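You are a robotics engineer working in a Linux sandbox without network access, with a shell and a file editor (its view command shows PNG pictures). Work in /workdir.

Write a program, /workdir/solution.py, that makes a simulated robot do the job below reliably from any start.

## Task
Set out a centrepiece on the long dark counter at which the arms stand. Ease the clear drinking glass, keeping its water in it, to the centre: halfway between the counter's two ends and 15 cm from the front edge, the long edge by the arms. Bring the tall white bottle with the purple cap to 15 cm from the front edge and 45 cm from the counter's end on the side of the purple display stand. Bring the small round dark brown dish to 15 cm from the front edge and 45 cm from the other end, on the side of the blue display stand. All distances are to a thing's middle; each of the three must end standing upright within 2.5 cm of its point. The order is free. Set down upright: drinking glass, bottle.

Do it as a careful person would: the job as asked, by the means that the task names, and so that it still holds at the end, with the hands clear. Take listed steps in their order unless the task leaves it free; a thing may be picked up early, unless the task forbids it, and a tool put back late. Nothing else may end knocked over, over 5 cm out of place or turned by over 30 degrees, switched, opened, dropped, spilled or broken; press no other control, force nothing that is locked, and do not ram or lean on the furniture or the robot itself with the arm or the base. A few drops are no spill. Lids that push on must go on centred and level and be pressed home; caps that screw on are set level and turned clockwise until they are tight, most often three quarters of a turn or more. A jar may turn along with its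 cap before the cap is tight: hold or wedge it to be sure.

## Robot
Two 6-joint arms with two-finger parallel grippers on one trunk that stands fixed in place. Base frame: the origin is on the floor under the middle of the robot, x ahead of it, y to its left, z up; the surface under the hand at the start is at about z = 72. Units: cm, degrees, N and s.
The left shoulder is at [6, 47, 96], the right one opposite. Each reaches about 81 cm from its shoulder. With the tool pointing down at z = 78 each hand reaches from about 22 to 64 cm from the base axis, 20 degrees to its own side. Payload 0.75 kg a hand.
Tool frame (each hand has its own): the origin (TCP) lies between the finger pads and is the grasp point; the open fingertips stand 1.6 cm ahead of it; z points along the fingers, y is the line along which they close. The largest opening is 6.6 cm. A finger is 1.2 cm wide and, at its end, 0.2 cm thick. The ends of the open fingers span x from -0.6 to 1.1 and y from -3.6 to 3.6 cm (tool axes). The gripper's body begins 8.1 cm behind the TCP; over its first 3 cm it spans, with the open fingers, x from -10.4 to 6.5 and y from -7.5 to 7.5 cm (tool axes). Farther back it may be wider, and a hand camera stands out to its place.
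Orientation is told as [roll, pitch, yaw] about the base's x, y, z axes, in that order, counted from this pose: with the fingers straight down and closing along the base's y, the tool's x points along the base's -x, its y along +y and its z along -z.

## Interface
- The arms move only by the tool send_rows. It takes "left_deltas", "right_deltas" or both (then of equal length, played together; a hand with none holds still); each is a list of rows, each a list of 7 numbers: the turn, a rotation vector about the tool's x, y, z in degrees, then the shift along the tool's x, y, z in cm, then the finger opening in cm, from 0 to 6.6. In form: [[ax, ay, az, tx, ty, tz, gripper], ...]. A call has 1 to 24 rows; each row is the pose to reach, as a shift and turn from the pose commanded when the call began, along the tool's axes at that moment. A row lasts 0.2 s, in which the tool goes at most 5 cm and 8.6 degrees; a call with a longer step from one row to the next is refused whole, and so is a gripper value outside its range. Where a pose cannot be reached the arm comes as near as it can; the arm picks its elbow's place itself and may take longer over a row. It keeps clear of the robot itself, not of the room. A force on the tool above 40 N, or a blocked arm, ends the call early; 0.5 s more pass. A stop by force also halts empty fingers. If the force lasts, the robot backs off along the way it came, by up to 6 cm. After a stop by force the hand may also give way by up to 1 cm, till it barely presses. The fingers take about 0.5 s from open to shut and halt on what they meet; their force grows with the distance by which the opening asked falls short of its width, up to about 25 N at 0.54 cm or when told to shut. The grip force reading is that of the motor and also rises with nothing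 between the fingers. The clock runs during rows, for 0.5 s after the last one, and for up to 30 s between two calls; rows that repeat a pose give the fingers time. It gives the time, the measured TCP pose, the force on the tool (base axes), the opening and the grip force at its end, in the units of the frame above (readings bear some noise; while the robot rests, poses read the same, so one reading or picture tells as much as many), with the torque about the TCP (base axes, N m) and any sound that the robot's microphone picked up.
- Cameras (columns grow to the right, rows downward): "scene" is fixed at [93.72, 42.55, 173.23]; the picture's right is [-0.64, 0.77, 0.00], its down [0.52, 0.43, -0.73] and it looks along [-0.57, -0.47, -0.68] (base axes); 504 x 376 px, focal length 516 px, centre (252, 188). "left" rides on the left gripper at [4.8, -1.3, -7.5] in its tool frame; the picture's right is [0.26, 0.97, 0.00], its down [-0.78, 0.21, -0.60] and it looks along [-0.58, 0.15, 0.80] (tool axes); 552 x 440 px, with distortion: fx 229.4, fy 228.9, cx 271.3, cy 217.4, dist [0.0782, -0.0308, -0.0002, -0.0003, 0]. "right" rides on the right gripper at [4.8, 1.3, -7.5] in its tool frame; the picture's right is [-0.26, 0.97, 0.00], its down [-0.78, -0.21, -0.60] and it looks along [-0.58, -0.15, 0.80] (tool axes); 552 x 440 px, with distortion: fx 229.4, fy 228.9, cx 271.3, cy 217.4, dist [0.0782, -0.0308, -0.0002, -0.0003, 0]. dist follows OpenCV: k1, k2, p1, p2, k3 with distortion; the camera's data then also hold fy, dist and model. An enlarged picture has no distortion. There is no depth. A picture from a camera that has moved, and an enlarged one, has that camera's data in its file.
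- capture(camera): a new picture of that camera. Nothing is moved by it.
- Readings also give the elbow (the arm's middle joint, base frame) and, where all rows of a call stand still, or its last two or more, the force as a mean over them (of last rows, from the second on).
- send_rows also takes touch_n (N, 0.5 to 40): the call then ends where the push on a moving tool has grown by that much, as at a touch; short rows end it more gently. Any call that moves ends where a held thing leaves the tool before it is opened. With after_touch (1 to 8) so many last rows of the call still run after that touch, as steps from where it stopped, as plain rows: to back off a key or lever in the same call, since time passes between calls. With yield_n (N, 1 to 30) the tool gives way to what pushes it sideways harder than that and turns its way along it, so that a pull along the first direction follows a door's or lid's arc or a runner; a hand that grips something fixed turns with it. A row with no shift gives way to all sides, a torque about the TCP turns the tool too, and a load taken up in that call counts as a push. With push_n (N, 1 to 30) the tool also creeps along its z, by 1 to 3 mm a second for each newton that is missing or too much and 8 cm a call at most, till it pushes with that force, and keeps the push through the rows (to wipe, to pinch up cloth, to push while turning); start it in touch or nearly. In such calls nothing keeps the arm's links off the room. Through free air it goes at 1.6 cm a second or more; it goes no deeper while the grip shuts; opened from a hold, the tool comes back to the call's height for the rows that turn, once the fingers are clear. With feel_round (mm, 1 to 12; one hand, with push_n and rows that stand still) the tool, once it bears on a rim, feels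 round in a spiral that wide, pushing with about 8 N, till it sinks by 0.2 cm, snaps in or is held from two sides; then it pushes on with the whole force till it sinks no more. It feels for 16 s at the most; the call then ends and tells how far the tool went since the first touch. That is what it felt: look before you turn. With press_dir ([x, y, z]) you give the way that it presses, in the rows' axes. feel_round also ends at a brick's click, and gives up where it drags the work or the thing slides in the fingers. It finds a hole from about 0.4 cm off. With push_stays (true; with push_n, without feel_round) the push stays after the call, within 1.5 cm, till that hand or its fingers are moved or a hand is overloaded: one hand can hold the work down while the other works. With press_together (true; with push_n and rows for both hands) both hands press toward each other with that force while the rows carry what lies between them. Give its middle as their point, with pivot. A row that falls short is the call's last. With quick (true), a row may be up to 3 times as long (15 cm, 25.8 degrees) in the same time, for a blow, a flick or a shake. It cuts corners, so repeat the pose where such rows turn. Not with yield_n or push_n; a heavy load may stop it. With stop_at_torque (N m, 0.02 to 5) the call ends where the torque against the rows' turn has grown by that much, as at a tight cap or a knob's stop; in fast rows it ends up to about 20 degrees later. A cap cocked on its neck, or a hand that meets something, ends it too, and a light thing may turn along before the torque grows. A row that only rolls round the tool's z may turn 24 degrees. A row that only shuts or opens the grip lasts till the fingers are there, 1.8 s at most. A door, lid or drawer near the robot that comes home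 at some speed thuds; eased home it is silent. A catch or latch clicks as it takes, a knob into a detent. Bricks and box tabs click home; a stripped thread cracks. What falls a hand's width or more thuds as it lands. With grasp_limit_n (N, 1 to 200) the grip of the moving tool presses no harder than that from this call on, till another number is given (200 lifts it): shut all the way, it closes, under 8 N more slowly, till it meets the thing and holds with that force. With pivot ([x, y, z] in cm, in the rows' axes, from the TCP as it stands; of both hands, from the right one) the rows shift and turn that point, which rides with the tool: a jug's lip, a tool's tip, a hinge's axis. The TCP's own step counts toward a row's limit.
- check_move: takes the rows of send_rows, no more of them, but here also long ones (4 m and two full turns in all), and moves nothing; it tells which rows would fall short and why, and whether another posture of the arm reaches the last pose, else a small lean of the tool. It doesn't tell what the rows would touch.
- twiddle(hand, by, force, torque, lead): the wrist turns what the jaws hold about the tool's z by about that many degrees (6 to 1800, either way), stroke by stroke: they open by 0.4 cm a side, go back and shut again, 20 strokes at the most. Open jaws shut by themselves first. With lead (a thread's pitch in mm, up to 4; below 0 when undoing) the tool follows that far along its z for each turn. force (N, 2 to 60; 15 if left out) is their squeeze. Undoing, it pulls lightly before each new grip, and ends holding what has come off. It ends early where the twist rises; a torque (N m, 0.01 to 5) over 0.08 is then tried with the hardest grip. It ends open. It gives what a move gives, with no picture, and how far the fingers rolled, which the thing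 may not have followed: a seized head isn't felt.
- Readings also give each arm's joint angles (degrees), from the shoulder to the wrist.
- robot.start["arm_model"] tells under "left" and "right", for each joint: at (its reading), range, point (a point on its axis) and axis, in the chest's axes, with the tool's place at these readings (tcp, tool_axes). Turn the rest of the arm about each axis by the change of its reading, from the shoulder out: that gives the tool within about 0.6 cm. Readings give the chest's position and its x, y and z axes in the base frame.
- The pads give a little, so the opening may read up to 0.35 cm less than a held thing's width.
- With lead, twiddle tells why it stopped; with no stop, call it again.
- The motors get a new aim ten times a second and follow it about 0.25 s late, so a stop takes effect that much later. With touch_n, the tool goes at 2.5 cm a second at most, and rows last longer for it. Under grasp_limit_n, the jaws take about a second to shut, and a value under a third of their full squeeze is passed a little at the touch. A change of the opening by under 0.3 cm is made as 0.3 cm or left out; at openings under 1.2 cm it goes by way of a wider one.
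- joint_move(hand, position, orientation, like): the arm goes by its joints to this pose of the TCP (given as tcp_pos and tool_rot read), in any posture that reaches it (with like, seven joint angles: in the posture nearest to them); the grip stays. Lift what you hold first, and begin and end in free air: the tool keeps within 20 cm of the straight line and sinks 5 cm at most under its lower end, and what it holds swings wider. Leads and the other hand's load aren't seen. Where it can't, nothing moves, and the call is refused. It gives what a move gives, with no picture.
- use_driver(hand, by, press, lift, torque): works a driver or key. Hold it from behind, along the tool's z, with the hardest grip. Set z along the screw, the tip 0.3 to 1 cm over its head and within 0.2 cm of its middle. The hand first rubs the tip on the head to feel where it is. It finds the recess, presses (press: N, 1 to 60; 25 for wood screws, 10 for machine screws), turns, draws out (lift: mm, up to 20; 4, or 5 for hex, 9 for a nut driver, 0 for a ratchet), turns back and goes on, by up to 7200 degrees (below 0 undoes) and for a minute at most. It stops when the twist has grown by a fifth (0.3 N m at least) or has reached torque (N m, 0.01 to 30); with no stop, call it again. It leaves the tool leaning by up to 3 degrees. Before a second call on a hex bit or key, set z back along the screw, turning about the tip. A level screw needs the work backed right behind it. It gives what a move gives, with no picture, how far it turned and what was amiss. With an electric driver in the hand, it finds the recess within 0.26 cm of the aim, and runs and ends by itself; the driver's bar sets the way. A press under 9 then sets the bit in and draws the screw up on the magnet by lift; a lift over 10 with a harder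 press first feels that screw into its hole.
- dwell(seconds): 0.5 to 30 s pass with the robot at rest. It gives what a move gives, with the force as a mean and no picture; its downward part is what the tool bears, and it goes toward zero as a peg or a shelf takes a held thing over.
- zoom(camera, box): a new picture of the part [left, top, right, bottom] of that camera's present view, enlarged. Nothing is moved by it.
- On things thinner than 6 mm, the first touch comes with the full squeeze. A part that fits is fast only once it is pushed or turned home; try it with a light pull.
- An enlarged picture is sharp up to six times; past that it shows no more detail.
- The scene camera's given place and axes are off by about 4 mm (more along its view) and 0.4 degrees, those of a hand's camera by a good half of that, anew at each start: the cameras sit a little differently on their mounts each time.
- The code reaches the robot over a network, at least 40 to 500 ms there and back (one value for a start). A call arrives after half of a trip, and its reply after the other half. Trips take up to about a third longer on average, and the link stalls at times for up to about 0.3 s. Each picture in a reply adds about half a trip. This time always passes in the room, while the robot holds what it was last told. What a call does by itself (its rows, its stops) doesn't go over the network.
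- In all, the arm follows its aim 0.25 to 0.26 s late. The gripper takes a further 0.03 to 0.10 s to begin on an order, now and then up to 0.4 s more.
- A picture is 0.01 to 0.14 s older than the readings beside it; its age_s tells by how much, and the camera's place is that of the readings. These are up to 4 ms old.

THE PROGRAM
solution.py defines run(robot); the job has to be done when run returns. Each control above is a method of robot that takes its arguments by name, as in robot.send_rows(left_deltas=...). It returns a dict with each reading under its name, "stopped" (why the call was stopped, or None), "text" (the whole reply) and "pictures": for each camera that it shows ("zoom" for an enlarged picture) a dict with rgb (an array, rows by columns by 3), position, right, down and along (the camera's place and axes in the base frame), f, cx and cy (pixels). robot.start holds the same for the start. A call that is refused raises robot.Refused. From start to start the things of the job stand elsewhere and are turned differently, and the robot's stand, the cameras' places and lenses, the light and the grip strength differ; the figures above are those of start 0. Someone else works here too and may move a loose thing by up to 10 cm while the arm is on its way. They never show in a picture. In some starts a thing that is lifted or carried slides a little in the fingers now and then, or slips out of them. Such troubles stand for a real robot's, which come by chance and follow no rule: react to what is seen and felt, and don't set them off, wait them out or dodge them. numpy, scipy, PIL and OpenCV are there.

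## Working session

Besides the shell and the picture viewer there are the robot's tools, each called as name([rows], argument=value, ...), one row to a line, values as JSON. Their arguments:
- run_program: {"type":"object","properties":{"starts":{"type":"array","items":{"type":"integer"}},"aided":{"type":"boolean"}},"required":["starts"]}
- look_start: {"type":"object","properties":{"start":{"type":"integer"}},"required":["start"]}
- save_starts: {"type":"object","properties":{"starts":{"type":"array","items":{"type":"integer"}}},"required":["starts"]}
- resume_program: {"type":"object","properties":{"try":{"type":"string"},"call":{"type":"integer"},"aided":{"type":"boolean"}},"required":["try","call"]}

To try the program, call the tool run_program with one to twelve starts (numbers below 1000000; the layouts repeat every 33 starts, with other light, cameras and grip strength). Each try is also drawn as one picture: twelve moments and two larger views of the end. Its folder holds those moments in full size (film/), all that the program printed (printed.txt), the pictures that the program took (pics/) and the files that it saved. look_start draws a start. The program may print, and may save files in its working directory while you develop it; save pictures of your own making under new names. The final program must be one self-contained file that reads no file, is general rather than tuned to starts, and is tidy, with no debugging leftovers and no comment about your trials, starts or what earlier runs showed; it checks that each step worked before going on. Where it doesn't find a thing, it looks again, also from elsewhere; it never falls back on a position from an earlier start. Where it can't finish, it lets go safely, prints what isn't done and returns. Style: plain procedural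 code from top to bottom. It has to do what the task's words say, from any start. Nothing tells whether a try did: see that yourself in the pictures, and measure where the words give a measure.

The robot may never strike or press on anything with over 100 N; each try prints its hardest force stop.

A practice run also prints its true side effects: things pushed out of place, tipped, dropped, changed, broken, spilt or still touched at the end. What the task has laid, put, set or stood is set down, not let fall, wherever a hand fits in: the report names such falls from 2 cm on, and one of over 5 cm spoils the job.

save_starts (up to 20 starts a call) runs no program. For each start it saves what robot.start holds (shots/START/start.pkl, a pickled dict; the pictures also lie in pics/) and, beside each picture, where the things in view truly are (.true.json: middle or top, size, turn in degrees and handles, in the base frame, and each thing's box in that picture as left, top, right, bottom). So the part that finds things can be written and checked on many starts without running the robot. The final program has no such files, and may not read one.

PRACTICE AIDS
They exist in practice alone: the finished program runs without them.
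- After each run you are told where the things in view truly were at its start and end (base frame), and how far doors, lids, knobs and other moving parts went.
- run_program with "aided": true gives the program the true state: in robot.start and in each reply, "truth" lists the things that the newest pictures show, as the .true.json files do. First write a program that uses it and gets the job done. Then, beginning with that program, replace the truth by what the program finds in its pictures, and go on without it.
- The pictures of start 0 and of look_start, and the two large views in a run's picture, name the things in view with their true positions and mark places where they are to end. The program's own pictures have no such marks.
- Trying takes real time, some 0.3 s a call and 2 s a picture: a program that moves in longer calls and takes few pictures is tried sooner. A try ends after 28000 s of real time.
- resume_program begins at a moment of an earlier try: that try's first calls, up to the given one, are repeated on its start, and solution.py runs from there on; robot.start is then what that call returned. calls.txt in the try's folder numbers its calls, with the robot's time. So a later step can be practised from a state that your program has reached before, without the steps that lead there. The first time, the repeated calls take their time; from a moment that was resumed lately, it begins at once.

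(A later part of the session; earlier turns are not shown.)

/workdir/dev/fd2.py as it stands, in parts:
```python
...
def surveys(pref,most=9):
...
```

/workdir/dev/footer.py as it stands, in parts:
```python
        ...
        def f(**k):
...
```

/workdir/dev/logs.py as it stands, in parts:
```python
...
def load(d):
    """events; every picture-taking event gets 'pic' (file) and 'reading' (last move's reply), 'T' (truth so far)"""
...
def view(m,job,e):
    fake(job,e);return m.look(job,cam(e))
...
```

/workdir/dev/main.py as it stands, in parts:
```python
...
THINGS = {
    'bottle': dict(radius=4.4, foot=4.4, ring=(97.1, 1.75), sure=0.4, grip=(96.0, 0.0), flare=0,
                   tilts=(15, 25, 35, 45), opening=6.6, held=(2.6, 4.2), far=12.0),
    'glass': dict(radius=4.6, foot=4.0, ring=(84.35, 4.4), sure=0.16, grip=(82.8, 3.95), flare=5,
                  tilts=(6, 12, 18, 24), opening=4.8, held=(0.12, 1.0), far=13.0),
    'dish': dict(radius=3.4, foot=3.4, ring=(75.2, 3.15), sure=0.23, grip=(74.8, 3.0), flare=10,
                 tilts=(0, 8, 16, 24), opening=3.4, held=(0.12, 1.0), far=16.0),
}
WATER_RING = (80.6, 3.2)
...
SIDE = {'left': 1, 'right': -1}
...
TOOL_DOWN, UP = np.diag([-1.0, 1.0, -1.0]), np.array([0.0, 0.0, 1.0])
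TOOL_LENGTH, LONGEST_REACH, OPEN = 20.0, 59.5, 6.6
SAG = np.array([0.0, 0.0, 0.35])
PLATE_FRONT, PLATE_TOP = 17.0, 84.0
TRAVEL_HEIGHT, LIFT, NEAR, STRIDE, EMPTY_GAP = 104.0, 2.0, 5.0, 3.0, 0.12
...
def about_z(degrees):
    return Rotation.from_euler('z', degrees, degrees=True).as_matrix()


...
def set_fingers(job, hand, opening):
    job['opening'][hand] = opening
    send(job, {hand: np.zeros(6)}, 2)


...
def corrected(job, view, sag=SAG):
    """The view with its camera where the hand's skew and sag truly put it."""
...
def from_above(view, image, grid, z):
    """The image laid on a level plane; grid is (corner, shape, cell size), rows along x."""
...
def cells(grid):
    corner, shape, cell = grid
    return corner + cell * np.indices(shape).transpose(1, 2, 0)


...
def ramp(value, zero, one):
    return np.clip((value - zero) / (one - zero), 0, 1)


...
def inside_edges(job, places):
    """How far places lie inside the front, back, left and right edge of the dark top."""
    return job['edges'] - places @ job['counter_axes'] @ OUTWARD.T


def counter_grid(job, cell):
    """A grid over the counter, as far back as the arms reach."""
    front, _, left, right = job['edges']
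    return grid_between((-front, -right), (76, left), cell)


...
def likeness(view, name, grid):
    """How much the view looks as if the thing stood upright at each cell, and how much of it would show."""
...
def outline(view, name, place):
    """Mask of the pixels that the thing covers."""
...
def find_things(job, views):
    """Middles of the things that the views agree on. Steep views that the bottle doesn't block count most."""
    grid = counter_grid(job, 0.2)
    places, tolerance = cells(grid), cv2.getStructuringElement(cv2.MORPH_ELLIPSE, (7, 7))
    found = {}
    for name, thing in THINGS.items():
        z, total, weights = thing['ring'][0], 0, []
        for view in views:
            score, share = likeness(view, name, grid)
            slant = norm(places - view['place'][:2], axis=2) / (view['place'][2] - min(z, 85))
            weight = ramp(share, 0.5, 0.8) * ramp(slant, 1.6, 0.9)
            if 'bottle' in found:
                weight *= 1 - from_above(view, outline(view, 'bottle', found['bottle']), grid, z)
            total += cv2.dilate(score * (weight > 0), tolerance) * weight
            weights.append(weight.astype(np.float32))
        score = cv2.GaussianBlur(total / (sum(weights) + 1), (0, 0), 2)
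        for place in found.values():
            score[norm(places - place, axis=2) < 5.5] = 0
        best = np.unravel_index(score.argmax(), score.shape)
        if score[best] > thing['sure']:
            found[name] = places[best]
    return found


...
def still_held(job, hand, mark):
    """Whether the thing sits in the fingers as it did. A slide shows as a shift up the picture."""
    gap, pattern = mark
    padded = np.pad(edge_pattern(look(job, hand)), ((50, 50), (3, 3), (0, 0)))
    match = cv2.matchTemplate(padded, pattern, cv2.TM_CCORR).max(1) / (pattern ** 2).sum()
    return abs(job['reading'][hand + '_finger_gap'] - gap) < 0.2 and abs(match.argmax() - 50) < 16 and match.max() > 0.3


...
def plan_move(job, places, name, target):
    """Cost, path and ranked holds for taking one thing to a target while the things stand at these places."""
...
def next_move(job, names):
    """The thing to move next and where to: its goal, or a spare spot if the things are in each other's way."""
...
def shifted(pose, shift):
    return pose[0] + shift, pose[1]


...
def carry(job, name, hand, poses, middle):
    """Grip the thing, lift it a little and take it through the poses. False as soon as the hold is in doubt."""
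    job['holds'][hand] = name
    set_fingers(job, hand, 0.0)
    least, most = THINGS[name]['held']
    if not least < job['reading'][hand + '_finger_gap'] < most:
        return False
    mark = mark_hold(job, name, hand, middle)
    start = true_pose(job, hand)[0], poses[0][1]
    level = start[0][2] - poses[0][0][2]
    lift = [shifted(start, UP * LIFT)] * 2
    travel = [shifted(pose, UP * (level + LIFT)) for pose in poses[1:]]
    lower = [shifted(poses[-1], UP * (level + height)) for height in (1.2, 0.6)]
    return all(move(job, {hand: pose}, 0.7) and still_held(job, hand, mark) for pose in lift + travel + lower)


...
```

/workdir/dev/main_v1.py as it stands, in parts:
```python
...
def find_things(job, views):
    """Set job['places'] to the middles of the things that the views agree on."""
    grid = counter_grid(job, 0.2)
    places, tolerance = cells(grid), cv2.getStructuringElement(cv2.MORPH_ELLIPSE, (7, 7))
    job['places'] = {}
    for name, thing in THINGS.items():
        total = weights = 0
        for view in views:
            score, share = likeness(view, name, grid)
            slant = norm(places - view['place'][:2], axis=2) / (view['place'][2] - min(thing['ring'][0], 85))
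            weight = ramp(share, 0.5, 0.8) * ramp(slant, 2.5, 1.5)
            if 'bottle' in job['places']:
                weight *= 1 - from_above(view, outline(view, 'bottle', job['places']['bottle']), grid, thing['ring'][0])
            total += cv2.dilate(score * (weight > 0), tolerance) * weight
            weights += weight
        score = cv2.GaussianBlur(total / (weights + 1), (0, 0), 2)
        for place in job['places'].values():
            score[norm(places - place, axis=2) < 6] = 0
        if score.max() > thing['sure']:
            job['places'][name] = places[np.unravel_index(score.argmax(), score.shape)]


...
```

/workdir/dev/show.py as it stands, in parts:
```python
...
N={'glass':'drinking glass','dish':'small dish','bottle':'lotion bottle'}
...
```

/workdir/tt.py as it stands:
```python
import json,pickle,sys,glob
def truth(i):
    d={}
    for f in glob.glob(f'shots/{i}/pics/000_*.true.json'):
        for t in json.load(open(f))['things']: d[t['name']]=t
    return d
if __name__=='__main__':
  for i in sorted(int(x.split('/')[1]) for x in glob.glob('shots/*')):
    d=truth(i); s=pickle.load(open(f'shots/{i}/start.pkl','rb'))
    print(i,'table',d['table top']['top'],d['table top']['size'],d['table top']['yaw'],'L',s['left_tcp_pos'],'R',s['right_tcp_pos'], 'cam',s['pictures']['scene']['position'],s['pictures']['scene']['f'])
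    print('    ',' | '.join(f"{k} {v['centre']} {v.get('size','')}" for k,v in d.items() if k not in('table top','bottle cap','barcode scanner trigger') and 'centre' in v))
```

```bash
cd /workdir/dev; nproc; cat > fd3.py <<'EOF'
from fd2 import *
from multiprocessing import Pool
def work(a):
    tag,job,ev,T=a
    V=[m.corrected(job,view(m,job,x)) for x in ev];job.pop('robot')
    grid=m.counter_grid(job,0.2);P=m.cells(grid);out={}
    for name in N:
        S=[];W=[]
        for v in V:
            s,share=m.likeness(v,name,grid)
            slant=np.linalg.norm(P-v['place'][:2],axis=2)/(v['place'][2]-min(m.THINGS[name]['ring'][0],85))
            wt=m.ramp(share,.5,.8)*m.ramp(slant,1.6,0.9)
            if name!='bottle': wt*=1-m.from_above(v,m.outline(v,'bottle',T['bottle']),grid,m.THINGS[name]['ring'][0])
            S.append(s.astype(np.float16));W.append(wt.astype(np.float16))
        out[name]=np.array(S),np.array(W)
    pickle.dump((tag,job,T,grid,out),open('/tmp/fd/%s.pkl'%tag,'wb'))
if __name__=='__main__':
    import os;os.makedirs('/tmp/fd',exist_ok=True);cv2.setNumThreads(1)
    Pool(4).map(work,[(t,dict(j),e,T) for t,j,e,T in surveys(sys.argv[1],3)])
EOF
time python fd3.py 009
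cat > fd4.py <<'EOF'
import pickle,glob,sys,numpy as np,cv2,main as m
np.set_printoptions(precision=2,suppress=True,linewidth=250)
D=[pickle.load(open(f,'rb')) for f in sorted(glob.glob('/tmp/fd/*.pkl'))]
def ev(name,size=7,power=1,prior=1,show=False):
    R=[]
    for tag,job,T,grid,out in D:
        S,W=[a.astype(np.float32) for a in out[name]];P=m.cells(grid);tol=cv2.getStructuringElement(cv2.MORPH_ELLIPSE,(size,size))
        F=cv2.GaussianBlur(sum(np.maximum(cv2.dilate(s*(w>0),tol),0 if power>1 else -9)**power*w for s,w in zip(S,W))/(W.sum(0)+prior),(0,0),2)
        if power>1:F=F**(1/power)
        for o in list(m.THINGS)[:list(m.THINGS).index(name)]: F[np.linalg.norm(P-T[o],axis=2)<5.5]=0
        d=np.linalg.norm(P-T[name],axis=2);f=np.where(d>3,F,0);b=np.where(d<2,F,0);p=P.reshape(-1,2)[b.argmax()]
        near=np.linalg.norm(P-p,axis=2)<2;c=(np.maximum(S[:,near],0)**4*W[:,near]).sum(0);q=c@P[near]/c.sum()
        R.append((b.max(),f.max(),*(p-T[name]),*(q-T[name])))
        if show: print(tag,T[name],np.array(R[-1]),P.reshape(-1,2)[f.argmax()],'inside',m.inside_edges(job,P.reshape(-1,2)[f.argmax()]).min().round())
    R=np.array(R);print(name,size,power,prior,'true min/med %.2f %.2f false max/med %.2f %.2f ratio'%(R[:,0].min(),np.median(R[:,0]),R[:,1].max(),np.median(R[:,1])),np.sort(R[:,0]/R[:,1])[:3],'bias',R[:,2:].mean(0),'sd',R[:,2:].std(0),'max',np.hypot(*R[:,2:4].T).max().round(2),np.hypot(*R[:,4:].T).max().round(2))
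if __name__=='__main__':
  ev('glass',show=True)
  for n in m.THINGS:
    for size in(7,11,15):
        for prior in(1,3): ev(n,size,1,prior)
EOF
python fd4.py
```

```text
2
009_start67@143 [39.3 -8.9] [ 0.32  0.11 -0.08  0.12 -0.09 -0.29] [ 31.02 -31.58] inside 7.0
009_start67@264 [39.3 -8.9] [ 0.3   0.11 -0.08  0.12 -0.1  -0.35] [ 48.02 -68.38] inside 4.0
009_start67@37 [ 54.3 -33.1] [ 0.31  0.08 -0.28 -0.28 -0.39 -0.35] [ 32.02 -22.98] inside 8.0
009_start69@122 [39.6 -0.6] [ 0.32  0.09 -0.2   0.33 -0.04  0.38] [ 28.8  -21.47] inside 5.0
009_start69@183 [39.6 -0.6] [ 0.34  0.07 -0.2   0.33 -0.13  0.41] [48.6  50.93] inside 5.0
009_start69@39 [ 33.9 -39.7] [ 0.57  0.08  0.1   0.03  0.1  -0.02] [ 29.4  -20.47] inside 5.0
009_start70@130 [39.6 -8.4] [ 0.33  0.06 -0.19  0.24 -0.34  0.26] [71.41 44.84] inside -18.0
009_start70@249 [39.6 -8.4] [ 0.31  0.05 -0.19  0.24 -0.37  0.38] [ 48.61 -68.76] inside 3.0
009_start70@39 [ 40.5 -61.7] [0.35 0.07 0.11 0.34 0.   0.18] [ 60.61 -70.76] inside -6.0
009_start71@179 [34.4 -4.5] [ 0.28  0.05  0.32 -0.02  0.35 -0.4 ] [69.12 29.88] inside -20.0
009_start71@295 [34.4 -4.5] [ 0.28  0.06  0.32 -0.02  0.31 -0.31] [68.92 30.08] inside -20.0
009_start71@39 [ 48.8 -39.9] [ 0.25  0.13 -0.28 -0.22 -0.06 -0.11] [ 39.12 -20.52] inside 10.0
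009_start72@113 [40.5 -3.6] [ 0.29  0.1   0.38 -0.42  0.26 -0.62] [ 34.88 -21.42] inside 11.0
009_start72@38 [ 46.8 -32.5] [ 0.29  0.08 -0.32 -0.72 -0.5  -0.56] [ 34.88 -21.02] inside 11.0
009_start73@177 [43.9  1.4] [ 0.28  0.09  0.16 -0.17  0.21 -0.25] [ 34.46 -36.17] inside 5.0
009_start73@304 [43.9  1.4] [ 0.27  0.08 -0.04 -0.17  0.06 -0.27] [53.26 51.23] inside 5.0
009_start73@39 [ 40.8 -48.3] [ 0.44  0.08  0.06 -0.07  0.03  0.01] [ 66.26 -60.37] inside -7.0
009_start76@121 [45.5 -9.7] [ 0.3   0.06 -0.48  0.19 -0.35  0.25] [ 37.22 -23.51] inside 8.0
009_start76@38 [ 34.5 -43.1] [ 0.47  0.08  0.52 -0.01  0.3   0.02] [51.62 39.89] inside 6.0
009_start78@129 [39.6 -9.1] [ 0.37  0.12  0.32  0.09  0.24 -0.21] [ 30.72 -33.21] inside 7.0
009_start78@38 [ 30.5 -58.7] [ 0.36  0.07  0.02 -0.11  0.09 -0.13] [ 30.72 -32.41] inside 7.0
009_start81@176 [39.5 -9.6] [ 0.34  0.08 -0.33  0.45 -0.48  0.04] [ 48.37 -68.75] inside 3.0
009_start81@38 [ 45.2 -43.1] [ 0.35  0.1  -0.23  0.15 -0.06  0.16] [ 40.37 -29.35] inside 14.0
009_start82@109 [40.   0.6] [ 0.24  0.06 -0.02 -0.42 -0.12 -0.45] [ 30.38 -20.22] inside 6.0
009_start82@175 [40.   0.6] [ 0.24  0.07  0.18 -0.42  0.02 -0.58] [ 30.38 -20.22] inside 6.0
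009_start82@38 [ 51.8 -23.2] [ 0.26  0.07 -0.62 -0.22 -0.55  0.27] [ 31.18 -19.42] inside 7.0
009_start83@183 [39.3  2.2] [ 0.31  0.07  0.   -0.23 -0.12 -0.4 ] [ 36.3  -19.43] inside 12.0
009_start83@302 [39.3 -1. ] [ 0.31  0.07 -0.2  -0.23 -0.14 -0.37] [ 36.5  -19.43] inside 13.0
009_start83@37 [ 42.2 -43.1] [ 0.4   0.09 -0.5  -0.13 -0.32  0.07] [ 32.5  -14.23] inside 8.0
009_start85@122 [39.7 -9.6] [ 0.34  0.09 -0.09  0.36 -0.06  0.07] [ 48.21 -68.64] inside 3.0
009_start85@155 [39.7 -9.6] [ 0.33  0.11 -0.09  0.36 -0.06  0.02] [ 48.21 -68.44] inside 4.0
009_start85@39 [ 36.9 -45.2] [ 0.48  0.06  0.11 -0.04  0.01 -0.17] [ 48.21 -68.64] inside 3.0
glass 7 1 1 true min/med 0.24 0.32 false max/med 0.13 0.08 ratio [1.89 2.58 2.87] bias [-0.06 -0.02 -0.07 -0.1 ] sd [0.26 0.27 0.24 0.29] max 0.79 0.75
bottle 7 1 1 true min/med 0.64 0.78 false max/med 0.52 0.40 ratio [1.52 1.53 1.55] bias [-0.28  0.09 -0.26  0.09] sd [0.45 0.28 0.34 0.24] max 0.96 0.82
bottle 7 1 3 true min/med 0.49 0.60 false max/med 0.40 0.31 ratio [1.5  1.51 1.52] bias [-0.23  0.05 -0.25  0.07] sd [0.48 0.34 0.35 0.26] max 1.1 0.86
bottle 11 1 1 true min/med 0.66 0.79 false max/med 0.63 0.53 ratio [1.26 1.27 1.3 ] bias [-0.29  0.06 -0.26  0.08] sd [0.54 0.4  0.37 0.28] max 1.28 0.93
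bottle 11 1 3 true min/med 0.51 0.61 false max/med 0.49 0.41 ratio [1.27 1.28 1.29] bias [-0.18 -0.01 -0.23  0.05] sd [0.62 0.43 0.39 0.27] max 1.27 0.93
bottle 15 1 1 true min/med 0.66 0.80 false max/med 0.72 0.63 ratio [1.13 1.15 1.16] bias [-0.24  0.05 -0.25  0.07] sd [0.66 0.46 0.4  0.29] max 1.7 0.97
bottle 15 1 3 true min/med 0.51 0.62 false max/med 0.56 0.49 ratio [1.13 1.16 1.19] bias [-0.21 -0.08 -0.24  0.02] sd [0.79 0.49 0.45 0.29] max 1.73 1.03
glass 7 1 1 true min/med 0.24 0.32 false max/med 0.13 0.08 ratio [1.89 2.58 2.87] bias [-0.06 -0.02 -0.07 -0.1 ] sd [0.26 0.27 0.24 0.29] max 0.79 0.75
glass 7 1 3 true min/med 0.19 0.25 false max/med 0.11 0.06 ratio [1.82 2.85 3.08] bias [-0.06  0.   -0.07 -0.1 ] sd [0.26 0.29 0.24 0.29] max 0.79 0.75
glass 11 1 1 true min/med 0.28 0.34 false max/med 0.18 0.11 ratio [1.56 2.43 2.44] bias [-0.02 -0.02 -0.07 -0.09] sd [0.29 0.24 0.24 0.29] max 0.79 0.75
glass 11 1 3 true min/med 0.22 0.27 false max/med 0.15 0.09 ratio [1.5  2.39 2.42] bias [-0.02 -0.   -0.07 -0.09] sd [0.31 0.25 0.24 0.29] max 0.79 0.75
glass 15 1 1 true min/med 0.28 0.36 false max/med 0.20 0.15 ratio [1.4  1.99 2.02] bias [-0.04  0.06 -0.07 -0.08] sd [0.35 0.24 0.25 0.29] max 0.76 0.76
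glass 15 1 3 true min/med 0.23 0.29 false max/med 0.17 0.12 ratio [1.35 1.95 1.97] bias [-0.03  0.08 -0.07 -0.08] sd [0.39 0.21 0.25 0.29] max 0.84 0.76
dish 7 1 1 true min/med 0.45 0.51 false max/med 0.23 0.18 ratio [2.04 2.14 2.41] bias [-0.15 -0.24 -0.13 -0.51] sd [0.15 0.22 0.2  0.3 ] max 0.72 1.12
dish 7 1 3 true min/med 0.38 0.42 false max/med 0.18 0.14 ratio [2.06 2.33 2.58] bias [-0.15 -0.23 -0.13 -0.51] sd [0.16 0.22 0.2  0.3 ] max 0.72 1.12
dish 11 1 1 true min/med 0.53 0.56 false max/med 0.30 0.22 ratio [1.75 1.86 1.89] bias [-0.13 -0.09 -0.13 -0.46] sd [0.2  0.22 0.2  0.27] max 0.73 1.04
dish 11 1 3 true min/med 0.42 0.47 false max/med 0.25 0.18 ratio [1.76 1.86 1.89] bias [-0.13 -0.09 -0.13 -0.46] sd [0.18 0.2  0.2  0.27] max 0.55 1.04
dish 15 1 1 true min/med 0.55 0.58 false max/med 0.37 0.30 ratio [1.57 1.58 1.6 ] bias [-0.12  0.05 -0.13 -0.41] sd [0.29 0.23 0.2  0.25] max 0.93 1.04
dish 15 1 3 true min/med 0.44 0.48 false max/med 0.31 0.25 ratio [1.57 1.59 1.61] bias [-0.11  0.06 -0.13 -0.4 ] sd [0.29 0.23 0.2  0.25] max 0.93 1.04
real	0m53.945s
user	1m42.281s
sys	0m2.871s
```

```bash
cd /workdir/dev; cat > stat2.py <<'EOF'
from logs import *
import main as m,sys
np.set_printoptions(precision=2,suppress=True,linewidth=250)
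R={}
for d in sorted(sum([glob.glob('../runs/'+a+'*') for a in sys.argv[1:]],[])):
    L=load(d[8:])
    calls=[e for e in L if e['kind']=='call' and e['call']=='send_rows']
    for i,e in enumerate(L):
        if e['kind']!='fn': continue
        if e['fn']=='choose_hold' and e['data'][1]: name=e['data'][0];hand,side,tilt,sw=e['data'][1];target=e['data'][2];poses=e['data'][3]
        if e['fn']=='approach' and e['data'][1] is not None: serr=e['data'][1][:2]-e['T'][N[name]]['centre'][:2]
        if e['fn']=='carry' and e['data'][1]:
            a=[c for c in calls if c['n']<=e['n0']][-1];g=[c for c in calls if c['n']>e['n0']][0];b=[c for c in calls if c['n']<=e['n']][-1];after=[c for c in calls if c['n']>e['n']]
            tcp=lambda c:np.array(c['reply'][hand+'_tcp_pos']);tr=lambda c:np.array(c['T'][N[name]]['centre'])
            Rz=lambda c:m.about_z(c['reply'][hand+'_tool_rot'][2])[:2,:2]*[1,side]
            row=np.r_[serr@Rz(a),(tr(g)-tr(a))[:2]@Rz(a),(tcp(g)-tr(g))[:2]@Rz(g),(tcp(b)-poses[-1][0])[:2]@Rz(b),(tcp(b)-tr(e))[:2]@Rz(b),(tcp(after[0])-tcp(b))[:2]@Rz(b),(tr(after[0])-tr(e))[:2]@Rz(b),(tr(after[2])-tr(after[0]))[:2]@Rz(b),(tr(after[2])[:2]-target)@Rz(b),e['T'][N[name]]['foot_top_z'][0]-72,after[0]['T'][N[name]]['tilt'],tr(after[0])[2]-tr(after[2])[2]]
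            R.setdefault((name,side),[]).append(row)
print('sight | close | tcp-thing@grip | tcp-plan | tcp-thing@end | push tcp | push thing | release | final | height tilt drop')
for k,v in sorted(R.items()):
    v=np.array(v);f=lambda r:' | '.join(' '.join('%5.2f'%x for x in r[j:j+2]) for j in range(0,len(r),2))
    print(k,len(v));print(f(v.mean(0)));print(f(v.std(0)));print(f(np.abs(v).max(0)))
EOF
python stat2.py 008 009
```

```text
sight | close | tcp-thing@grip | tcp-plan | tcp-thing@end | push tcp | push thing | release | final | height tilt drop
('bottle', -1) 1
 0.31 -0.09 | -0.01 -0.22 |  0.51  0.03 |  0.00  0.11 |  0.52  0.08 |  0.28  0.01 |  0.14 -0.01 | -0.14  0.01 | -0.52  0.03 |  0.30  1.00 |  0.00
 0.00  0.00 |  0.00  0.00 |  0.00  0.00 |  0.00  0.00 |  0.00  0.00 |  0.00  0.00 |  0.00  0.00 |  0.00  0.00 |  0.00  0.00 |  0.00  0.00 |  0.00
 0.31  0.09 |  0.01  0.22 |  0.51  0.03 |  0.00  0.11 |  0.52  0.08 |  0.28  0.01 |  0.14  0.01 |  0.14  0.01 |  0.52  0.03 |  0.30  1.00 |  0.00
('bottle', 1) 18
 0.12  0.13 |  0.04 -0.00 |  0.11  0.11 |  0.07  0.00 | -0.02  0.14 |  0.23  0.00 |  0.14 -0.01 |  0.10 -0.08 |  0.32 -0.22 |  0.83  0.94 |  0.05
 0.37  0.32 |  0.10  0.17 |  0.46  0.32 |  0.09  0.12 |  0.51  0.37 |  0.05  0.05 |  0.07  0.07 |  0.19  0.17 |  0.67  0.42 |  0.35  0.62 |  0.05
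 0.67  0.79 |  0.42  0.36 |  0.84  0.69 |  0.35  0.22 |  0.95  0.66 |  0.31  0.10 |  0.28  0.21 |  0.58  0.39 |  1.77  0.84 |  1.60  2.00 |  0.10
('dish', -1) 14
-0.45  0.10 | -0.46  0.12 |  0.11  2.90 |  0.15  0.03 |  0.14  2.96 |  0.14  0.01 |  0.13  0.01 |  0.01 -0.09 |  0.20 -0.00 |  0.62  0.93 |  0.06
 0.38  0.29 |  0.36  0.18 |  0.32  0.35 |  0.17  0.05 |  0.31  0.31 |  0.10  0.03 |  0.09  0.06 |  0.04  0.29 |  0.26  0.41 |  0.33  0.88 |  0.05
 1.05  0.53 |  1.07  0.49 |  0.62  3.68 |  0.54  0.10 |  0.67  3.62 |  0.29  0.05 |  0.26  0.12 |  0.09  1.12 |  0.72  0.93 |  1.70  2.00 |  0.10
('dish', 1) 3
-0.24  0.28 | -0.66  0.11 |  0.27  2.97 |  0.18  0.11 |  0.21  2.98 |  0.06 -0.01 |  0.00  0.00 |  0.00  0.00 |  0.07  0.12 |  0.67  0.67 |  0.03
 0.29  0.32 |  0.37  0.12 |  0.18  0.29 |  0.08  0.06 |  0.16  0.36 |  0.04  0.03 |  0.00  0.00 |  0.00  0.00 |  0.04  0.38 |  0.17  0.94 |  0.05
 0.64  0.65 |  1.02  0.22 |  0.41  3.28 |  0.26  0.19 |  0.35  3.34 |  0.10  0.04 |  0.00  0.00 |  0.00  0.00 |  0.12  0.61 |  0.90  2.00 |  0.10
('glass', -1) 10
-0.38  0.05 | -0.27 -0.03 | -0.06  3.93 |  0.16 -0.08 |  0.03  3.80 |  0.41  0.13 |  0.43  0.11 |  0.24  0.04 |  0.77  0.21 |  0.85  2.40 |  0.14
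 0.34  0.24 |  0.33  0.19 |  0.22  0.26 |  0.18  0.08 |  0.26  0.41 |  0.27  0.10 |  0.35  0.13 |  0.12  0.10 |  0.53  0.51 |  0.43  1.20 |  0.07
 0.88  0.62 |  0.88  0.42 |  0.31  4.41 |  0.49  0.29 |  0.47  4.52 |  1.00  0.35 |  1.23  0.35 |  0.48  0.15 |  1.80  1.03 |  1.60  5.00 |  0.30
('glass', 1) 10
-0.03 -0.12 | -0.23 -0.10 |  0.20  3.81 |  0.25  0.03 | -0.04  3.67 |  0.32  0.05 |  0.30  0.03 |  0.19 -0.01 |  0.86  0.33 |  0.81  2.40 |  0.14
 0.26  0.19 |  0.23  0.26 |  0.41  0.27 |  0.16  0.11 |  0.48  0.37 |  0.13  0.07 |  0.12  0.08 |  0.10  0.14 |  0.48  0.49 |  0.67  1.02 |  0.07
 0.65  0.35 |  0.55  0.72 |  0.76  4.23 |  0.41  0.17 |  1.12  4.35 |  0.51  0.15 |  0.50  0.17 |  0.36  0.32 |  2.00  0.84 |  2.30  4.00 |  0.20
```

```bash
cd /workdir/dev; cat moved.py; python moved.py 00; cat plan1.py
```

```text
import pickle,sys,glob,numpy as np
from show import th,N
for d in sorted(glob.glob('../runs/'+sys.argv[1]+'*')):
    L=pickle.load(open(d+'/log.pkl','rb'));P={};name=None;held=None;last=None
    for e in L:
        if e['kind']=='fn' and e['fn']=='next_move': name=e['data'][0]
        if e['kind']=='fn' and e['fn']=='approach' and e['data'][1] is not None: held=name
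        if e['kind']=='fn' and e['fn']=='let_go': held=None
        if e['kind']=='call' and e['call']=='send_rows': last=e['reply']
        for t in (e.get('truth'),e.get('reply',{}).get('truth')):
            for k,x in th(t).items():
                if 'centre' not in x or k=='bottle cap': continue
                c=np.array(x['centre'])
                if k in P and np.linalg.norm(c-P[k][0])>0.8 and k!=N.get(held):
                    print(d[8:],k,P[k][0],'->',c,'calls',P[k][1],e['n'],'t',last['time_s'],'target',name,'L',last['left_tcp_pos'],'R',last['right_tcp_pos'])
                P[k]=(c,e.get('n'))
import sys,time;sys.path.insert(0,'..')
import os;os.chdir('..');from tt import truth;os.chdir('dev')
import main as m,numpy as np,cv2
from show import N
def mkjob(i):
    d=truth(i) if os.path.exists('shots') else None
    t=d['table top']['top'];xf=round(t[0]-35.7);yc=t[1]
    job=dict(edges=np.array([-xf,xf+30,yc+62,62-yc]),counter_axes=np.eye(2),places={k:np.array(d[v]['centre'][:2]) for k,v in N.items()},
      goals={k:np.array([xf+15,yc+o]) for k,o in(('bottle',17),('glass',0),('dish',-17))})
    P=m.cells(m.counter_grid(job,1.0));c=(np.abs(P-[xf+28,yc-47])<[2.5,4.5]).all(-1)
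    job['clutter']=cv2.distanceTransform((~c).astype(np.uint8),cv2.DIST_L2,5);return job
def play(job):
    out=[];t0=time.time()
    for _ in range(7):
        names=[n for n in N if np.linalg.norm(job['places'][n]-job['goals'][n])>1.2]
        if not names: break
        name,t=m.next_move(job,names);c,path,h=m.plan_move(job,job['places'],name,t)
        out.append('%s%s %.0f/%.0f %s%+d t%d s%d/%d'%(name[0],'' if t is job['goals'][name] else '(park %d,%d)'%tuple(t),c,h[0][0],h[0][1][0],*h[0][2:4],*h[0][4]));job['places'][name]=t
    return ' | '.join(out)+' %.0fs'%(time.time()-t0)
if __name__=='__main__':
    os.chdir('..')
    for i in range(20): print(i,play(mkjob(i)))Traceback (most recent call last):
  File "/workdir/dev/moved.py", line 4, in <module>
    L=pickle.load(open(d+'/log.pkl','rb'));P={};name=None;held=None;last=None
                  ~~~~^^^^^^^^^^^^^^^^^^^
FileNotFoundError: [Errno 2] No such file or directory: '../runs/002_start14/log.pkl'
```

```bash
cd /workdir/dev; for r in 007 008 009; do python moved.py $r; done; cat ../shots/1/*scene*.true.json | head -c 300; python - <<'EOF'
import sys,os
sys.path.insert(0,'/workdir');os.chdir('/workdir')
from tt import truth
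print()
for i in range(20):
    d=truth(i);t=d['table top']['top'];xf=round(t[0]-35.7)
    print(i,xf,t[1],*[(round(d[k]['centre'][0]-xf),round(d[k]['centre'][1]-t[1])) for k in('lotion bottle','drinking glass','small dish')])
EOF
```

```text
007_start2 drinking glass [ 36.6 -23.4  78.2] -> [ 38.1 -22.2  78.2] calls 112 113 t 101.5 target glass L [29.9, 47.04, 110.47] R [36.85, -27.67, 86.29]
007_start2 drinking glass [ 38.1 -22.2  78.2] -> [ 39.4 -21.2  78.2] calls 113 115 t 103.6 target glass L [29.88, 47.08, 110.46] R [38.03, -26.68, 86.28]
007_start2 drinking glass [ 39.4 -21.2  78.2] -> [ 40.9 -19.9  78.2] calls 153 154 t 138.6 target glass L [29.93, 47.15, 110.28] R [39.36, -25.35, 86.24]
007_start2 drinking glass [ 40.9 -20.   78.2] -> [ 42.4 -18.7  78.2] calls 154 156 t 140.8 target glass L [29.92, 47.19, 110.29] R [40.85, -24.12, 86.23]
007_start2 small dish [ 44.  -10.3  73.6] -> [42.5 -6.7 73.6] calls 222 224 t 202.4 target glass L [29.84, 47.17, 110.19] R [46.98, -14.57, 85.68]
007_start2 small dish [42.5 -6.7 73.6] -> [41.1 -4.  73.6] calls 224 226 t 204.3 target glass L [29.84, 47.17, 110.19] R [47.19, -10.58, 85.36]
007_start2 small dish [41.2 -4.  73.6] -> [39.8 -2.3 73.6] calls 226 228 t 206.2 target glass L [29.83, 47.17, 110.2] R [47.28, -6.48, 85.44]
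007_start8 small dish [ 31.8 -35.   73.6] -> [ 27.1 -31.5  73.6] calls 44 45 t 37.6 target dish L [29.84, 46.92, 110.25] R [32.11, -38.34, 79.96]
007_start8 small dish [ 26.8 -31.3  73.6] -> [ 25.4 -30.2  73.6] calls 47 48 t 38.8 target dish L [29.83, 46.92, 110.25] R [33.32, -36.95, 79.9]
008_start0 small dish [ 35.8 -40.2  73.6] -> [ 30.5 -40.2  73.6] calls 179 180 t 168.6 target dish L [26.49, 46.06, 116.28] R [35.13, -43.97, 79.66]
008_start8 small dish [ 31.8 -35.   73.6] -> [ 34.4 -40.6  73.6] calls 37 38 t 34.6 target dish L [26.66, 46.16, 116.22] R [32.65, -39.14, 79.65]
008_start8 small dish [ 34.3 -40.3  73.6] -> [ 35.1 -42.   73.6] calls 38 40 t 34.6 target dish L [26.66, 46.16, 116.22] R [32.65, -39.14, 79.65]
008_start9 small dish [ 23.7 -40.   73.6] -> [ 24.7 -48.7  73.6] calls 264 265 t 247.6 target dish L [26.52, 45.86, 116.57] R [27.96, -41.22, 79.56]
008_start9 small dish [ 24.7 -48.7  73.6] -> [ 24.4 -45.9  73.6] calls 265 265 t 247.6 target dish L [26.52, 45.86, 116.57] R [27.96, -41.22, 79.56]
008_start9 small dish [ 24.4 -45.9  73.6] -> [ 24.9 -49.7  73.6] calls 265 267 t 247.6 target dish L [26.52, 45.86, 116.57] R [27.96, -41.22, 79.56]
009_start67 small dish [ 32.7 -21.2  73.6] -> [ 32.3 -27.7  73.6] calls 42 43 t 46.4 target dish L [27.63, 45.96, 115.83] R [31.14, -17.57, 79.75]
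009_start67 small dish [ 32.3 -27.   73.6] -> [ 32.2 -28.9  73.6] calls 43 45 t 46.4 target dish L [27.63, 45.96, 115.83] R [31.14, -17.57, 79.75]
009_start85 small dish [ 35.2 -25.8  73.6] -> [ 31.9 -30.6  73.6] calls 127 128 t 135.0 target dish L [27.46, 46.22, 115.69] R [35.93, -29.96, 79.68]
009_start85 small dish [ 31.9 -30.6  73.6] -> [ 33.6 -28.1  73.6] calls 128 128 t 135.0 target dish L [27.46, 46.22, 115.69] R [35.93, -29.96, 79.68]
009_start85 small dish [ 33.6 -28.1  73.6] -> [ 29.6 -33.9  73.6] calls 128 130 t 135.0 target dish L [27.46, 46.22, 115.69] R [35.93, -29.96, 79.68]

0 24 -10.0 (5, 12) (10, -45) (12, -30)
1 24 -10.0 (26, 27) (30, -23) (9, -11)
2 29 0.0 (14, 44) (8, -23) (15, -10)
3 24 0.0 (8, 33) (10, -40) (6, -19)
4 24 -10.0 (6, 27) (16, -52) (11, -15)
5 19 -5.0 (20, 38) (30, -35) (22, -13)
6 24 -5.0 (10, 19) (23, -28) (12, -14)
7 29 0.0 (22, 24) (12, -48) (7, -34)
8 19 -5.0 (5, 21) (14, -56) (13, -30)
9 19 -10.0 (5, 28) (23, -32) (5, -30)
10 29 -10.0 (16, 24) (6, -33) (10, -13)
11 29 -10.0 (10, 19) (20, -26) (9, -30)
12 24 -10.0 (17, 25) (6, -49) (8, -21)
13 24 -5.0 (11, 27) (14, -47) (6, -30)
14 24 -10.0 (28, 20) (39, -32) (27, -16)
15 24 -10.0 (8, 21) (21, -33) (19, -20)
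16 24 0.0 (17, 35) (28, -23) (7, -17)
17 24 0.0 (26, 26) (18, -43) (9, -11)
18 24 0.0 (5, 27) (13, -22) (6, -10)
19 24 -10.0 (6, 16) (13, -35) (11, -16)cat: '../shots/1/*scene*.true.json': No such file or directory
```

```bash
cd /workdir/dev; python - <<'EOF'
s=open('main.py').read()
def rep(a,b):
    global s
    assert s.count(a)==1,a
    s=s.replace(a,b)
rep('''    'glass': dict(radius=4.6, foot=4.0, ring=(84.35, 4.4), sure=0.16, grip=(82.8, 3.95), flare=5,
                  tilts=(6, 12, 18, 24), opening=4.8, held=(0.12, 1.0), far=13.0),
    'dish': dict(radius=3.4, foot=3.4, ring=(75.2, 3.15), sure=0.23, grip=(74.8, 3.0), flare=10,
                 tilts=(0, 8, 16, 24), opening=3.4, held=(0.12, 1.0), far=16.0),
''','''    'dish': dict(radius=3.4, foot=3.4, ring=(75.2, 3.15), sure=0.26, grip=(74.8, 3.0), flare=10,
                 tilts=(0, 8, 16, 24), opening=3.4, held=(0.12, 1.0), far=16.0),
    'glass': dict(radius=4.6, foot=4.0, ring=(84.35, 4.4), sure=0.14, grip=(82.8, 3.95), flare=5,
                  tilts=(6, 12, 18, 24), opening=4.8, held=(0.12, 1.0), far=13.0),
''')
rep("axis=2) < 5.5] = 0","axis=2) < 6] = 0")
rep("((50, 50), (3, 3), (0, 0))","((50, 10), (3, 3), (0, 0))")
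rep("abs(match.argmax() - 50) < 16","50 - match.argmax() < 16")
rep('''    lower = [shifted(poses[-1], UP * (level + height)) for height in (1.2, 0.6)]
''','''    short = CREEP * poses[-1][1][:, 0] * [1, 1, 0]
    lower = [shifted(poses[-1], short + UP * (level + height)) for height in (1.2, 0.6)]
''')
rep("SAG = np.array([0.0, 0.0, 0.35])\n","SAG, CREEP = np.array([0.0, 0.0, 0.35]), 0.5\n")
open('main.py','w').write(s)
EOF
cat > plan2.py <<'EOF'
import sys,time,main as m,numpy as np,cv2
from multiprocessing import Pool
def mk(seed):
    g=np.random.default_rng(seed);xf=g.choice([19,24,29]);yc=g.choice([-10,-5,0])
    while True:
        P=dict(bottle=g.uniform([5,12],[28,45]),glass=g.uniform([5,-56],[32,-20]),dish=g.uniform([5,-35],[27,-9]))
        if np.linalg.norm(P['glass']-P['dish'])>13 and np.linalg.norm(P['glass']-[29,-47])>12: break
    P={k:v+[xf,yc] for k,v in P.items()}
    job=dict(edges=np.array([-xf,xf+30,yc+62,62-yc]),counter_axes=np.eye(2),places=P,
      goals={k:np.array([xf+15,yc+o]) for k,o in(('bottle',17),('glass',0),('dish',-17))})
    C=m.cells(m.counter_grid(job,1.0));c=(np.abs(C-[xf+28,yc-47])<[2.5,4.5]).all(-1)
    job['clutter']=cv2.distanceTransform((~c).astype(np.uint8),cv2.DIST_L2,5);return job,g
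def play(seed):
    job,g=mk(seed);out=[str(seed),'xf%d'%-job['edges'][0]]+['%s%d,%d'%(k[0],*v) for k,v in job['places'].items()];t0=time.time();moved=False;worst=0
    for _ in range(9):
        names=[n for n in m.THINGS if np.linalg.norm(job['places'][n]-job['goals'][n])>1.2]
        if not names: break
        name,t=m.next_move(job,names)
        if name=='dish' and not moved:
            moved=True
            while True:
                a=g.uniform(0,6.28);p=job['places']['dish']+g.uniform(6,10)*np.array([np.cos(a),np.sin(a)])
                if p[0]>-job['edges'][0]+2 and min(np.linalg.norm(p-job['places'][k]) for k in('glass','bottle'))>9: break
            job['places']['dish']=p;out.append('| MOVED %d,%d'%tuple(p));continue
        c,path,h=m.plan_move(job,job['places'],name,t);worst=max(worst,h[0][0],c if c>=1000 else 0)
        out.append('| %s%s %.0f/%.0f %s%+d t%d s%d/%d'%(name[0],'' if t is job['goals'][name] else '(park %d,%d)'%tuple(t),c,h[0][0],h[0][1][0],*h[0][2:4],*h[0][4]));job['places'][name]=t
    return worst+(500 if names else 0),' '.join(out)+' %.0fs'%(time.time()-t0)
if __name__=='__main__':
    cv2.setNumThreads(1);R=Pool(2).map(play,range(int(sys.argv[1])));print(np.sort([r[0] for r in R]).round())
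    for w,s in R:
        if w>15 or 'park' in s: print(s)
EOF
OMP_NUM_THREADS=1 timeout 560 python plan2.py 120
```

```text
[ 0.  0.  0.  0.  0.  0.  0.  0.  0.  0.  0.  0.  0.  0.  0.  0.  0.  0.
  0.  0.  0.  0.  0.  0.  0.  0.  0.  0.  0.  0.  0.  0.  0.  0.  0.  0.
  0.  0.  0.  0.  0.  0.  0.  0.  0.  0.  0.  0.  0.  0.  0.  0.  0.  0.
  0.  0.  0.  0.  0.  0.  0.  0.  0.  0.  0.  0.  0.  0.  0.  0.  0.  0.
  0.  0.  0.  0.  0.  1.  1.  1.  1.  1.  1.  1.  1.  1.  1.  1.  1.  1.
  1.  1.  1.  1.  1.  1.  1.  1.  1.  1.  2.  2.  2.  3.  3.  3.  3.  4.
  5.  6.  6.  6.  7.  9. 10. 11. 14. 19. 20. 21.]
38 xf19 b29,30 g41,-27 d24,-18 | g 0/0 r+1 t12 s0/0 | b 1/1 l+1 t25 s-30/-10 | MOVED 32,-14 | d 26/21 r-1 t8 s-50/-10 0s
43 xf24 b30,7 g51,-39 d33,-20 | b 0/0 l+1 t25 s0/0 | g 1/0 r-1 t12 s0/0 | MOVED 33,-12 | d 22/20 r-1 t8 s-80/-10 0s
91 xf29 b44,20 g39,-37 d35,-20 | g 1/0 r+1 t12 s0/0 | b 0/0 l+1 t25 s0/0 | MOVED 34,-10 | d 27/19 r+1 t16 s40/50 0s
```

```bash
cd /workdir/dev; cat main.py > ../solution.py; cat >> ../solution.py <<'EOF'

def run(robot):
    job = dict(robot=robot, reading=robot.start, skew={hand: np.zeros(3) for hand in SIDE},
               opening=dict.fromkeys(SIDE, OPEN), holds=dict.fromkeys(SIDE))
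    print(robot.start['left_tcp_pos'], robot.start['right_tcp_pos'])
    for hand in SIDE:
        out = []
        for o in (3.4, 0.0, 0.0, 4.8, 0.0, 6.6, 0.0, 6.6):
            set_fingers(job, hand, o); out.append((job['reading'][hand + '_finger_gap'], job['reading'][hand + '_grasp_force']))
        print(hand, out)
    try:
        robot.send_rows(left_deltas=[[0, 0, 0, 0, 0, -9, 6.6]])
    except robot.Refused as e:
        print('refused', e)
EOF
```

```text
(no output)
```

run_program(starts=[8,2,14], aided=true)

```text
start 8: the program ran to its end; ended at 20 s after 17 calls; force stops 0; side effects: none; picture: runs/010_start8/film.png
truly, at the start (base frame, cm): drinking glass middle [33.1, -61.0, 78.2], turned -175.0 degrees; table top top [54.8, -5.0, 72.0], turned -90.0 degrees; lotion bottle middle [23.9, 15.9, 84.4], turned -114.0 degrees; small dish middle [31.8, -35.0, 73.6], turned 35.0 degrees; bottle cap middle [23.9, 15.9, 96.3], turned -114.0 degrees; barcode scanner middle [52.5, -62.5, 81.6], turned -90.0 degrees; sponge middle [48.0, -52.0, 73.6]
truly, at the end (base frame, cm): drinking glass middle [33.1, -61.0, 78.2], turned -175.0 degrees; table top top [54.8, -5.0, 72.0], turned -90.0 degrees; lotion bottle middle [23.9, 15.9, 84.4], turned -114.0 degrees; small dish middle [31.8, -35.0, 73.6], turned 35.0 degrees; bottle cap middle [23.9, 15.9, 96.3], turned -114.0 degrees; barcode scanner middle [52.5, -62.5, 81.6], turned -90.0 degrees; sponge middle [48.0, -52.0, 73.6]
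[28.66, -3.92, 94.65] [36.3, -37.27, 104.63]
left [(3.4, 0.0), (0.0, 16.9), (0.0, 16.7), (4.82, 0.0), (0.0, 15.2), (6.6, 0.1), (0.0, 16.4), (6.57, 0.0)]
right [(3.4, 0.0), (0.0, 16.0), (0.0, 16.3), (4.85, 0.0), (0.0, 15.3), (6.6, 0.0), (0.0, 16.1), (6.6, 0.0)]
refused row 1 steps farther than a row can; nothing moved

start 2: the program ran to its end; ended at 22 s after 17 calls; force stops 0; side effects: none; picture: runs/010_start2/film.png
truly, at the start (base frame, cm): drinking glass middle [36.6, -23.4, 78.2], turned -83.0 degrees; table top top [64.7, 0.0, 72.0], turned -90.0 degrees; lotion bottle middle [42.8, 43.6, 84.4], turned 169.0 degrees; small dish middle [44.0, -10.3, 73.6], turned 76.0 degrees; bottle cap middle [42.8, 43.6, 96.3], turned 169.0 degrees
truly, at the end (base frame, cm): drinking glass middle [36.6, -23.4, 78.2], turned -83.0 degrees; table top top [64.7, 0.0, 72.0], turned -90.0 degrees; lotion bottle middle [42.8, 43.6, 84.4], turned 169.0 degrees; small dish middle [44.0, -10.3, 73.6], turned 76.0 degrees; bottle cap middle [42.8, 43.6, 96.3], turned 169.0 degrees
[31.6, 16.1, 105.22] [26.58, -11.7, 107.43]
left [(3.4, 0.0), (0.0, 25.0), (0.0, 25.0), (4.79, 0.1), (0.0, 25.0), (6.57, 0.0), (0.0, 24.5), (6.6, 0.0)]
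right [(3.4, 0.0), (0.0, 25.3), (0.0, 25.1), (4.79, 0.1), (0.0, 24.8), (6.6, 0.0), (0.0, 24.6), (6.6, 0.0)]
refused row 1 steps farther than a row can; nothing moved

start 14: the program ran to its end; ended at 22 s after 17 calls; force stops 0; side effects: none; picture: runs/010_start14/film.png
truly, at the start (base frame, cm): drinking glass middle [62.8, -41.9, 78.2], turned -83.0 degrees; table top top [59.7, -10.0, 72.0], turned -90.0 degrees; lotion bottle middle [51.7, 10.4, 84.4], turned 150.0 degrees; small dish middle [50.8, -26.3, 73.6], turned 64.0 degrees; bottle cap middle [51.7, 10.4, 96.3], turned 150.0 degrees; sponge middle [53.0, -57.0, 73.6]; barcode scanner trigger middle [54.1, -67.5, 84.5], turned to -0.0 degrees (shut 0.0, open 12.0); barcode scanner middle [57.5, -67.5, 81.6], turned -90.0 degrees
truly, at the end (base frame, cm): drinking glass middle [62.8, -41.9, 78.2], turned -83.0 degrees; table top top [59.7, -10.0, 72.0], turned -90.0 degrees; lotion bottle middle [51.7, 10.4, 84.4], turned 150.0 degrees; small dish middle [50.8, -26.3, 73.6], turned 64.0 degrees; bottle cap middle [51.7, 10.4, 96.3], turned 150.0 degrees; sponge middle [53.0, -57.0, 73.6]; barcode scanner trigger middle [54.1, -67.5, 84.5], turned to -0.0 degrees (shut 0.0, open 12.0); barcode scanner middle [57.5, -67.5, 81.6], turned -90.0 degrees
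truly, parts that move: barcode scanner trigger turns from 0 (shut) to 12 (open) degrees: -0 at the start, -0 to -0 on the way, -0 at the end
[28.95, 0.21, 94.84] [44.56, -38.63, 102.14]
left [(3.4, 0.1), (0.0, 21.4), (0.0, 21.3), (4.84, 0.2), (0.0, 21.3), (6.57, 0.2), (0.0, 21.1), (6.57, 0.0)]
right [(3.4, 0.0), (0.0, 21.7), (0.0, 20.9), (4.77, 0.0), (0.0, 21.2), (6.55, 0.1), (0.0, 19.6), (6.59, 0.0)]
refused row 1 steps farther than a row can; nothing moved
```

```bash
cd /workdir/dev; ls ../runs/008_start14/ ../runs/008_start14/film; python - <<'EOF'
import sys,os
sys.path.insert(0,'/workdir');os.chdir('/workdir')
from tt import truth
d=truth(14)
for k,v in d.items(): print(k,{a:b for a,b in v.items() if a in('centre','top','size','foot_top_z')})
EOF
```

```text
../runs/008_start14/:
calls.txt
film
film.png
log.pkl
pics
printed.txt
solution.py

../runs/008_start14/film:
00_0s.png
01_16s.png
02_26s.png
03_42s.png
04_63s.png
05_77s.png
06_89s.png
07_107s.png
08_130s.png
09_148s.png
10_165s.png
11_176s.png
drinking glass {'centre': [62.8, -41.9, 78.2], 'size': [9.2, 9.0, 12.5], 'foot_top_z': [72.0, 84.5]}
table top {'top': [59.7, -10.0, 72.0], 'size': [123.0, 70.5]}
lotion bottle {'centre': [51.7, 10.4, 84.4], 'size': [8.8, 8.8, 24.8], 'foot_top_z': [72.0, 96.8]}
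small dish {'centre': [50.8, -26.3, 73.6], 'size': [6.8, 6.6, 3.3], 'foot_top_z': [72.0, 75.3]}
bottle cap {'centre': [51.7, 10.4, 96.3], 'size': [3.6, 3.6, 1.6], 'foot_top_z': [95.5, 97.1]}
sponge {'centre': [53.0, -57.0, 73.6]}
barcode scanner trigger {'centre': [54.1, -67.5, 84.5]}
barcode scanner {'centre': [57.5, -67.5, 81.6], 'size': [6.6, 11.5, 19.3], 'foot_top_z': [72.0, 91.3]}
```

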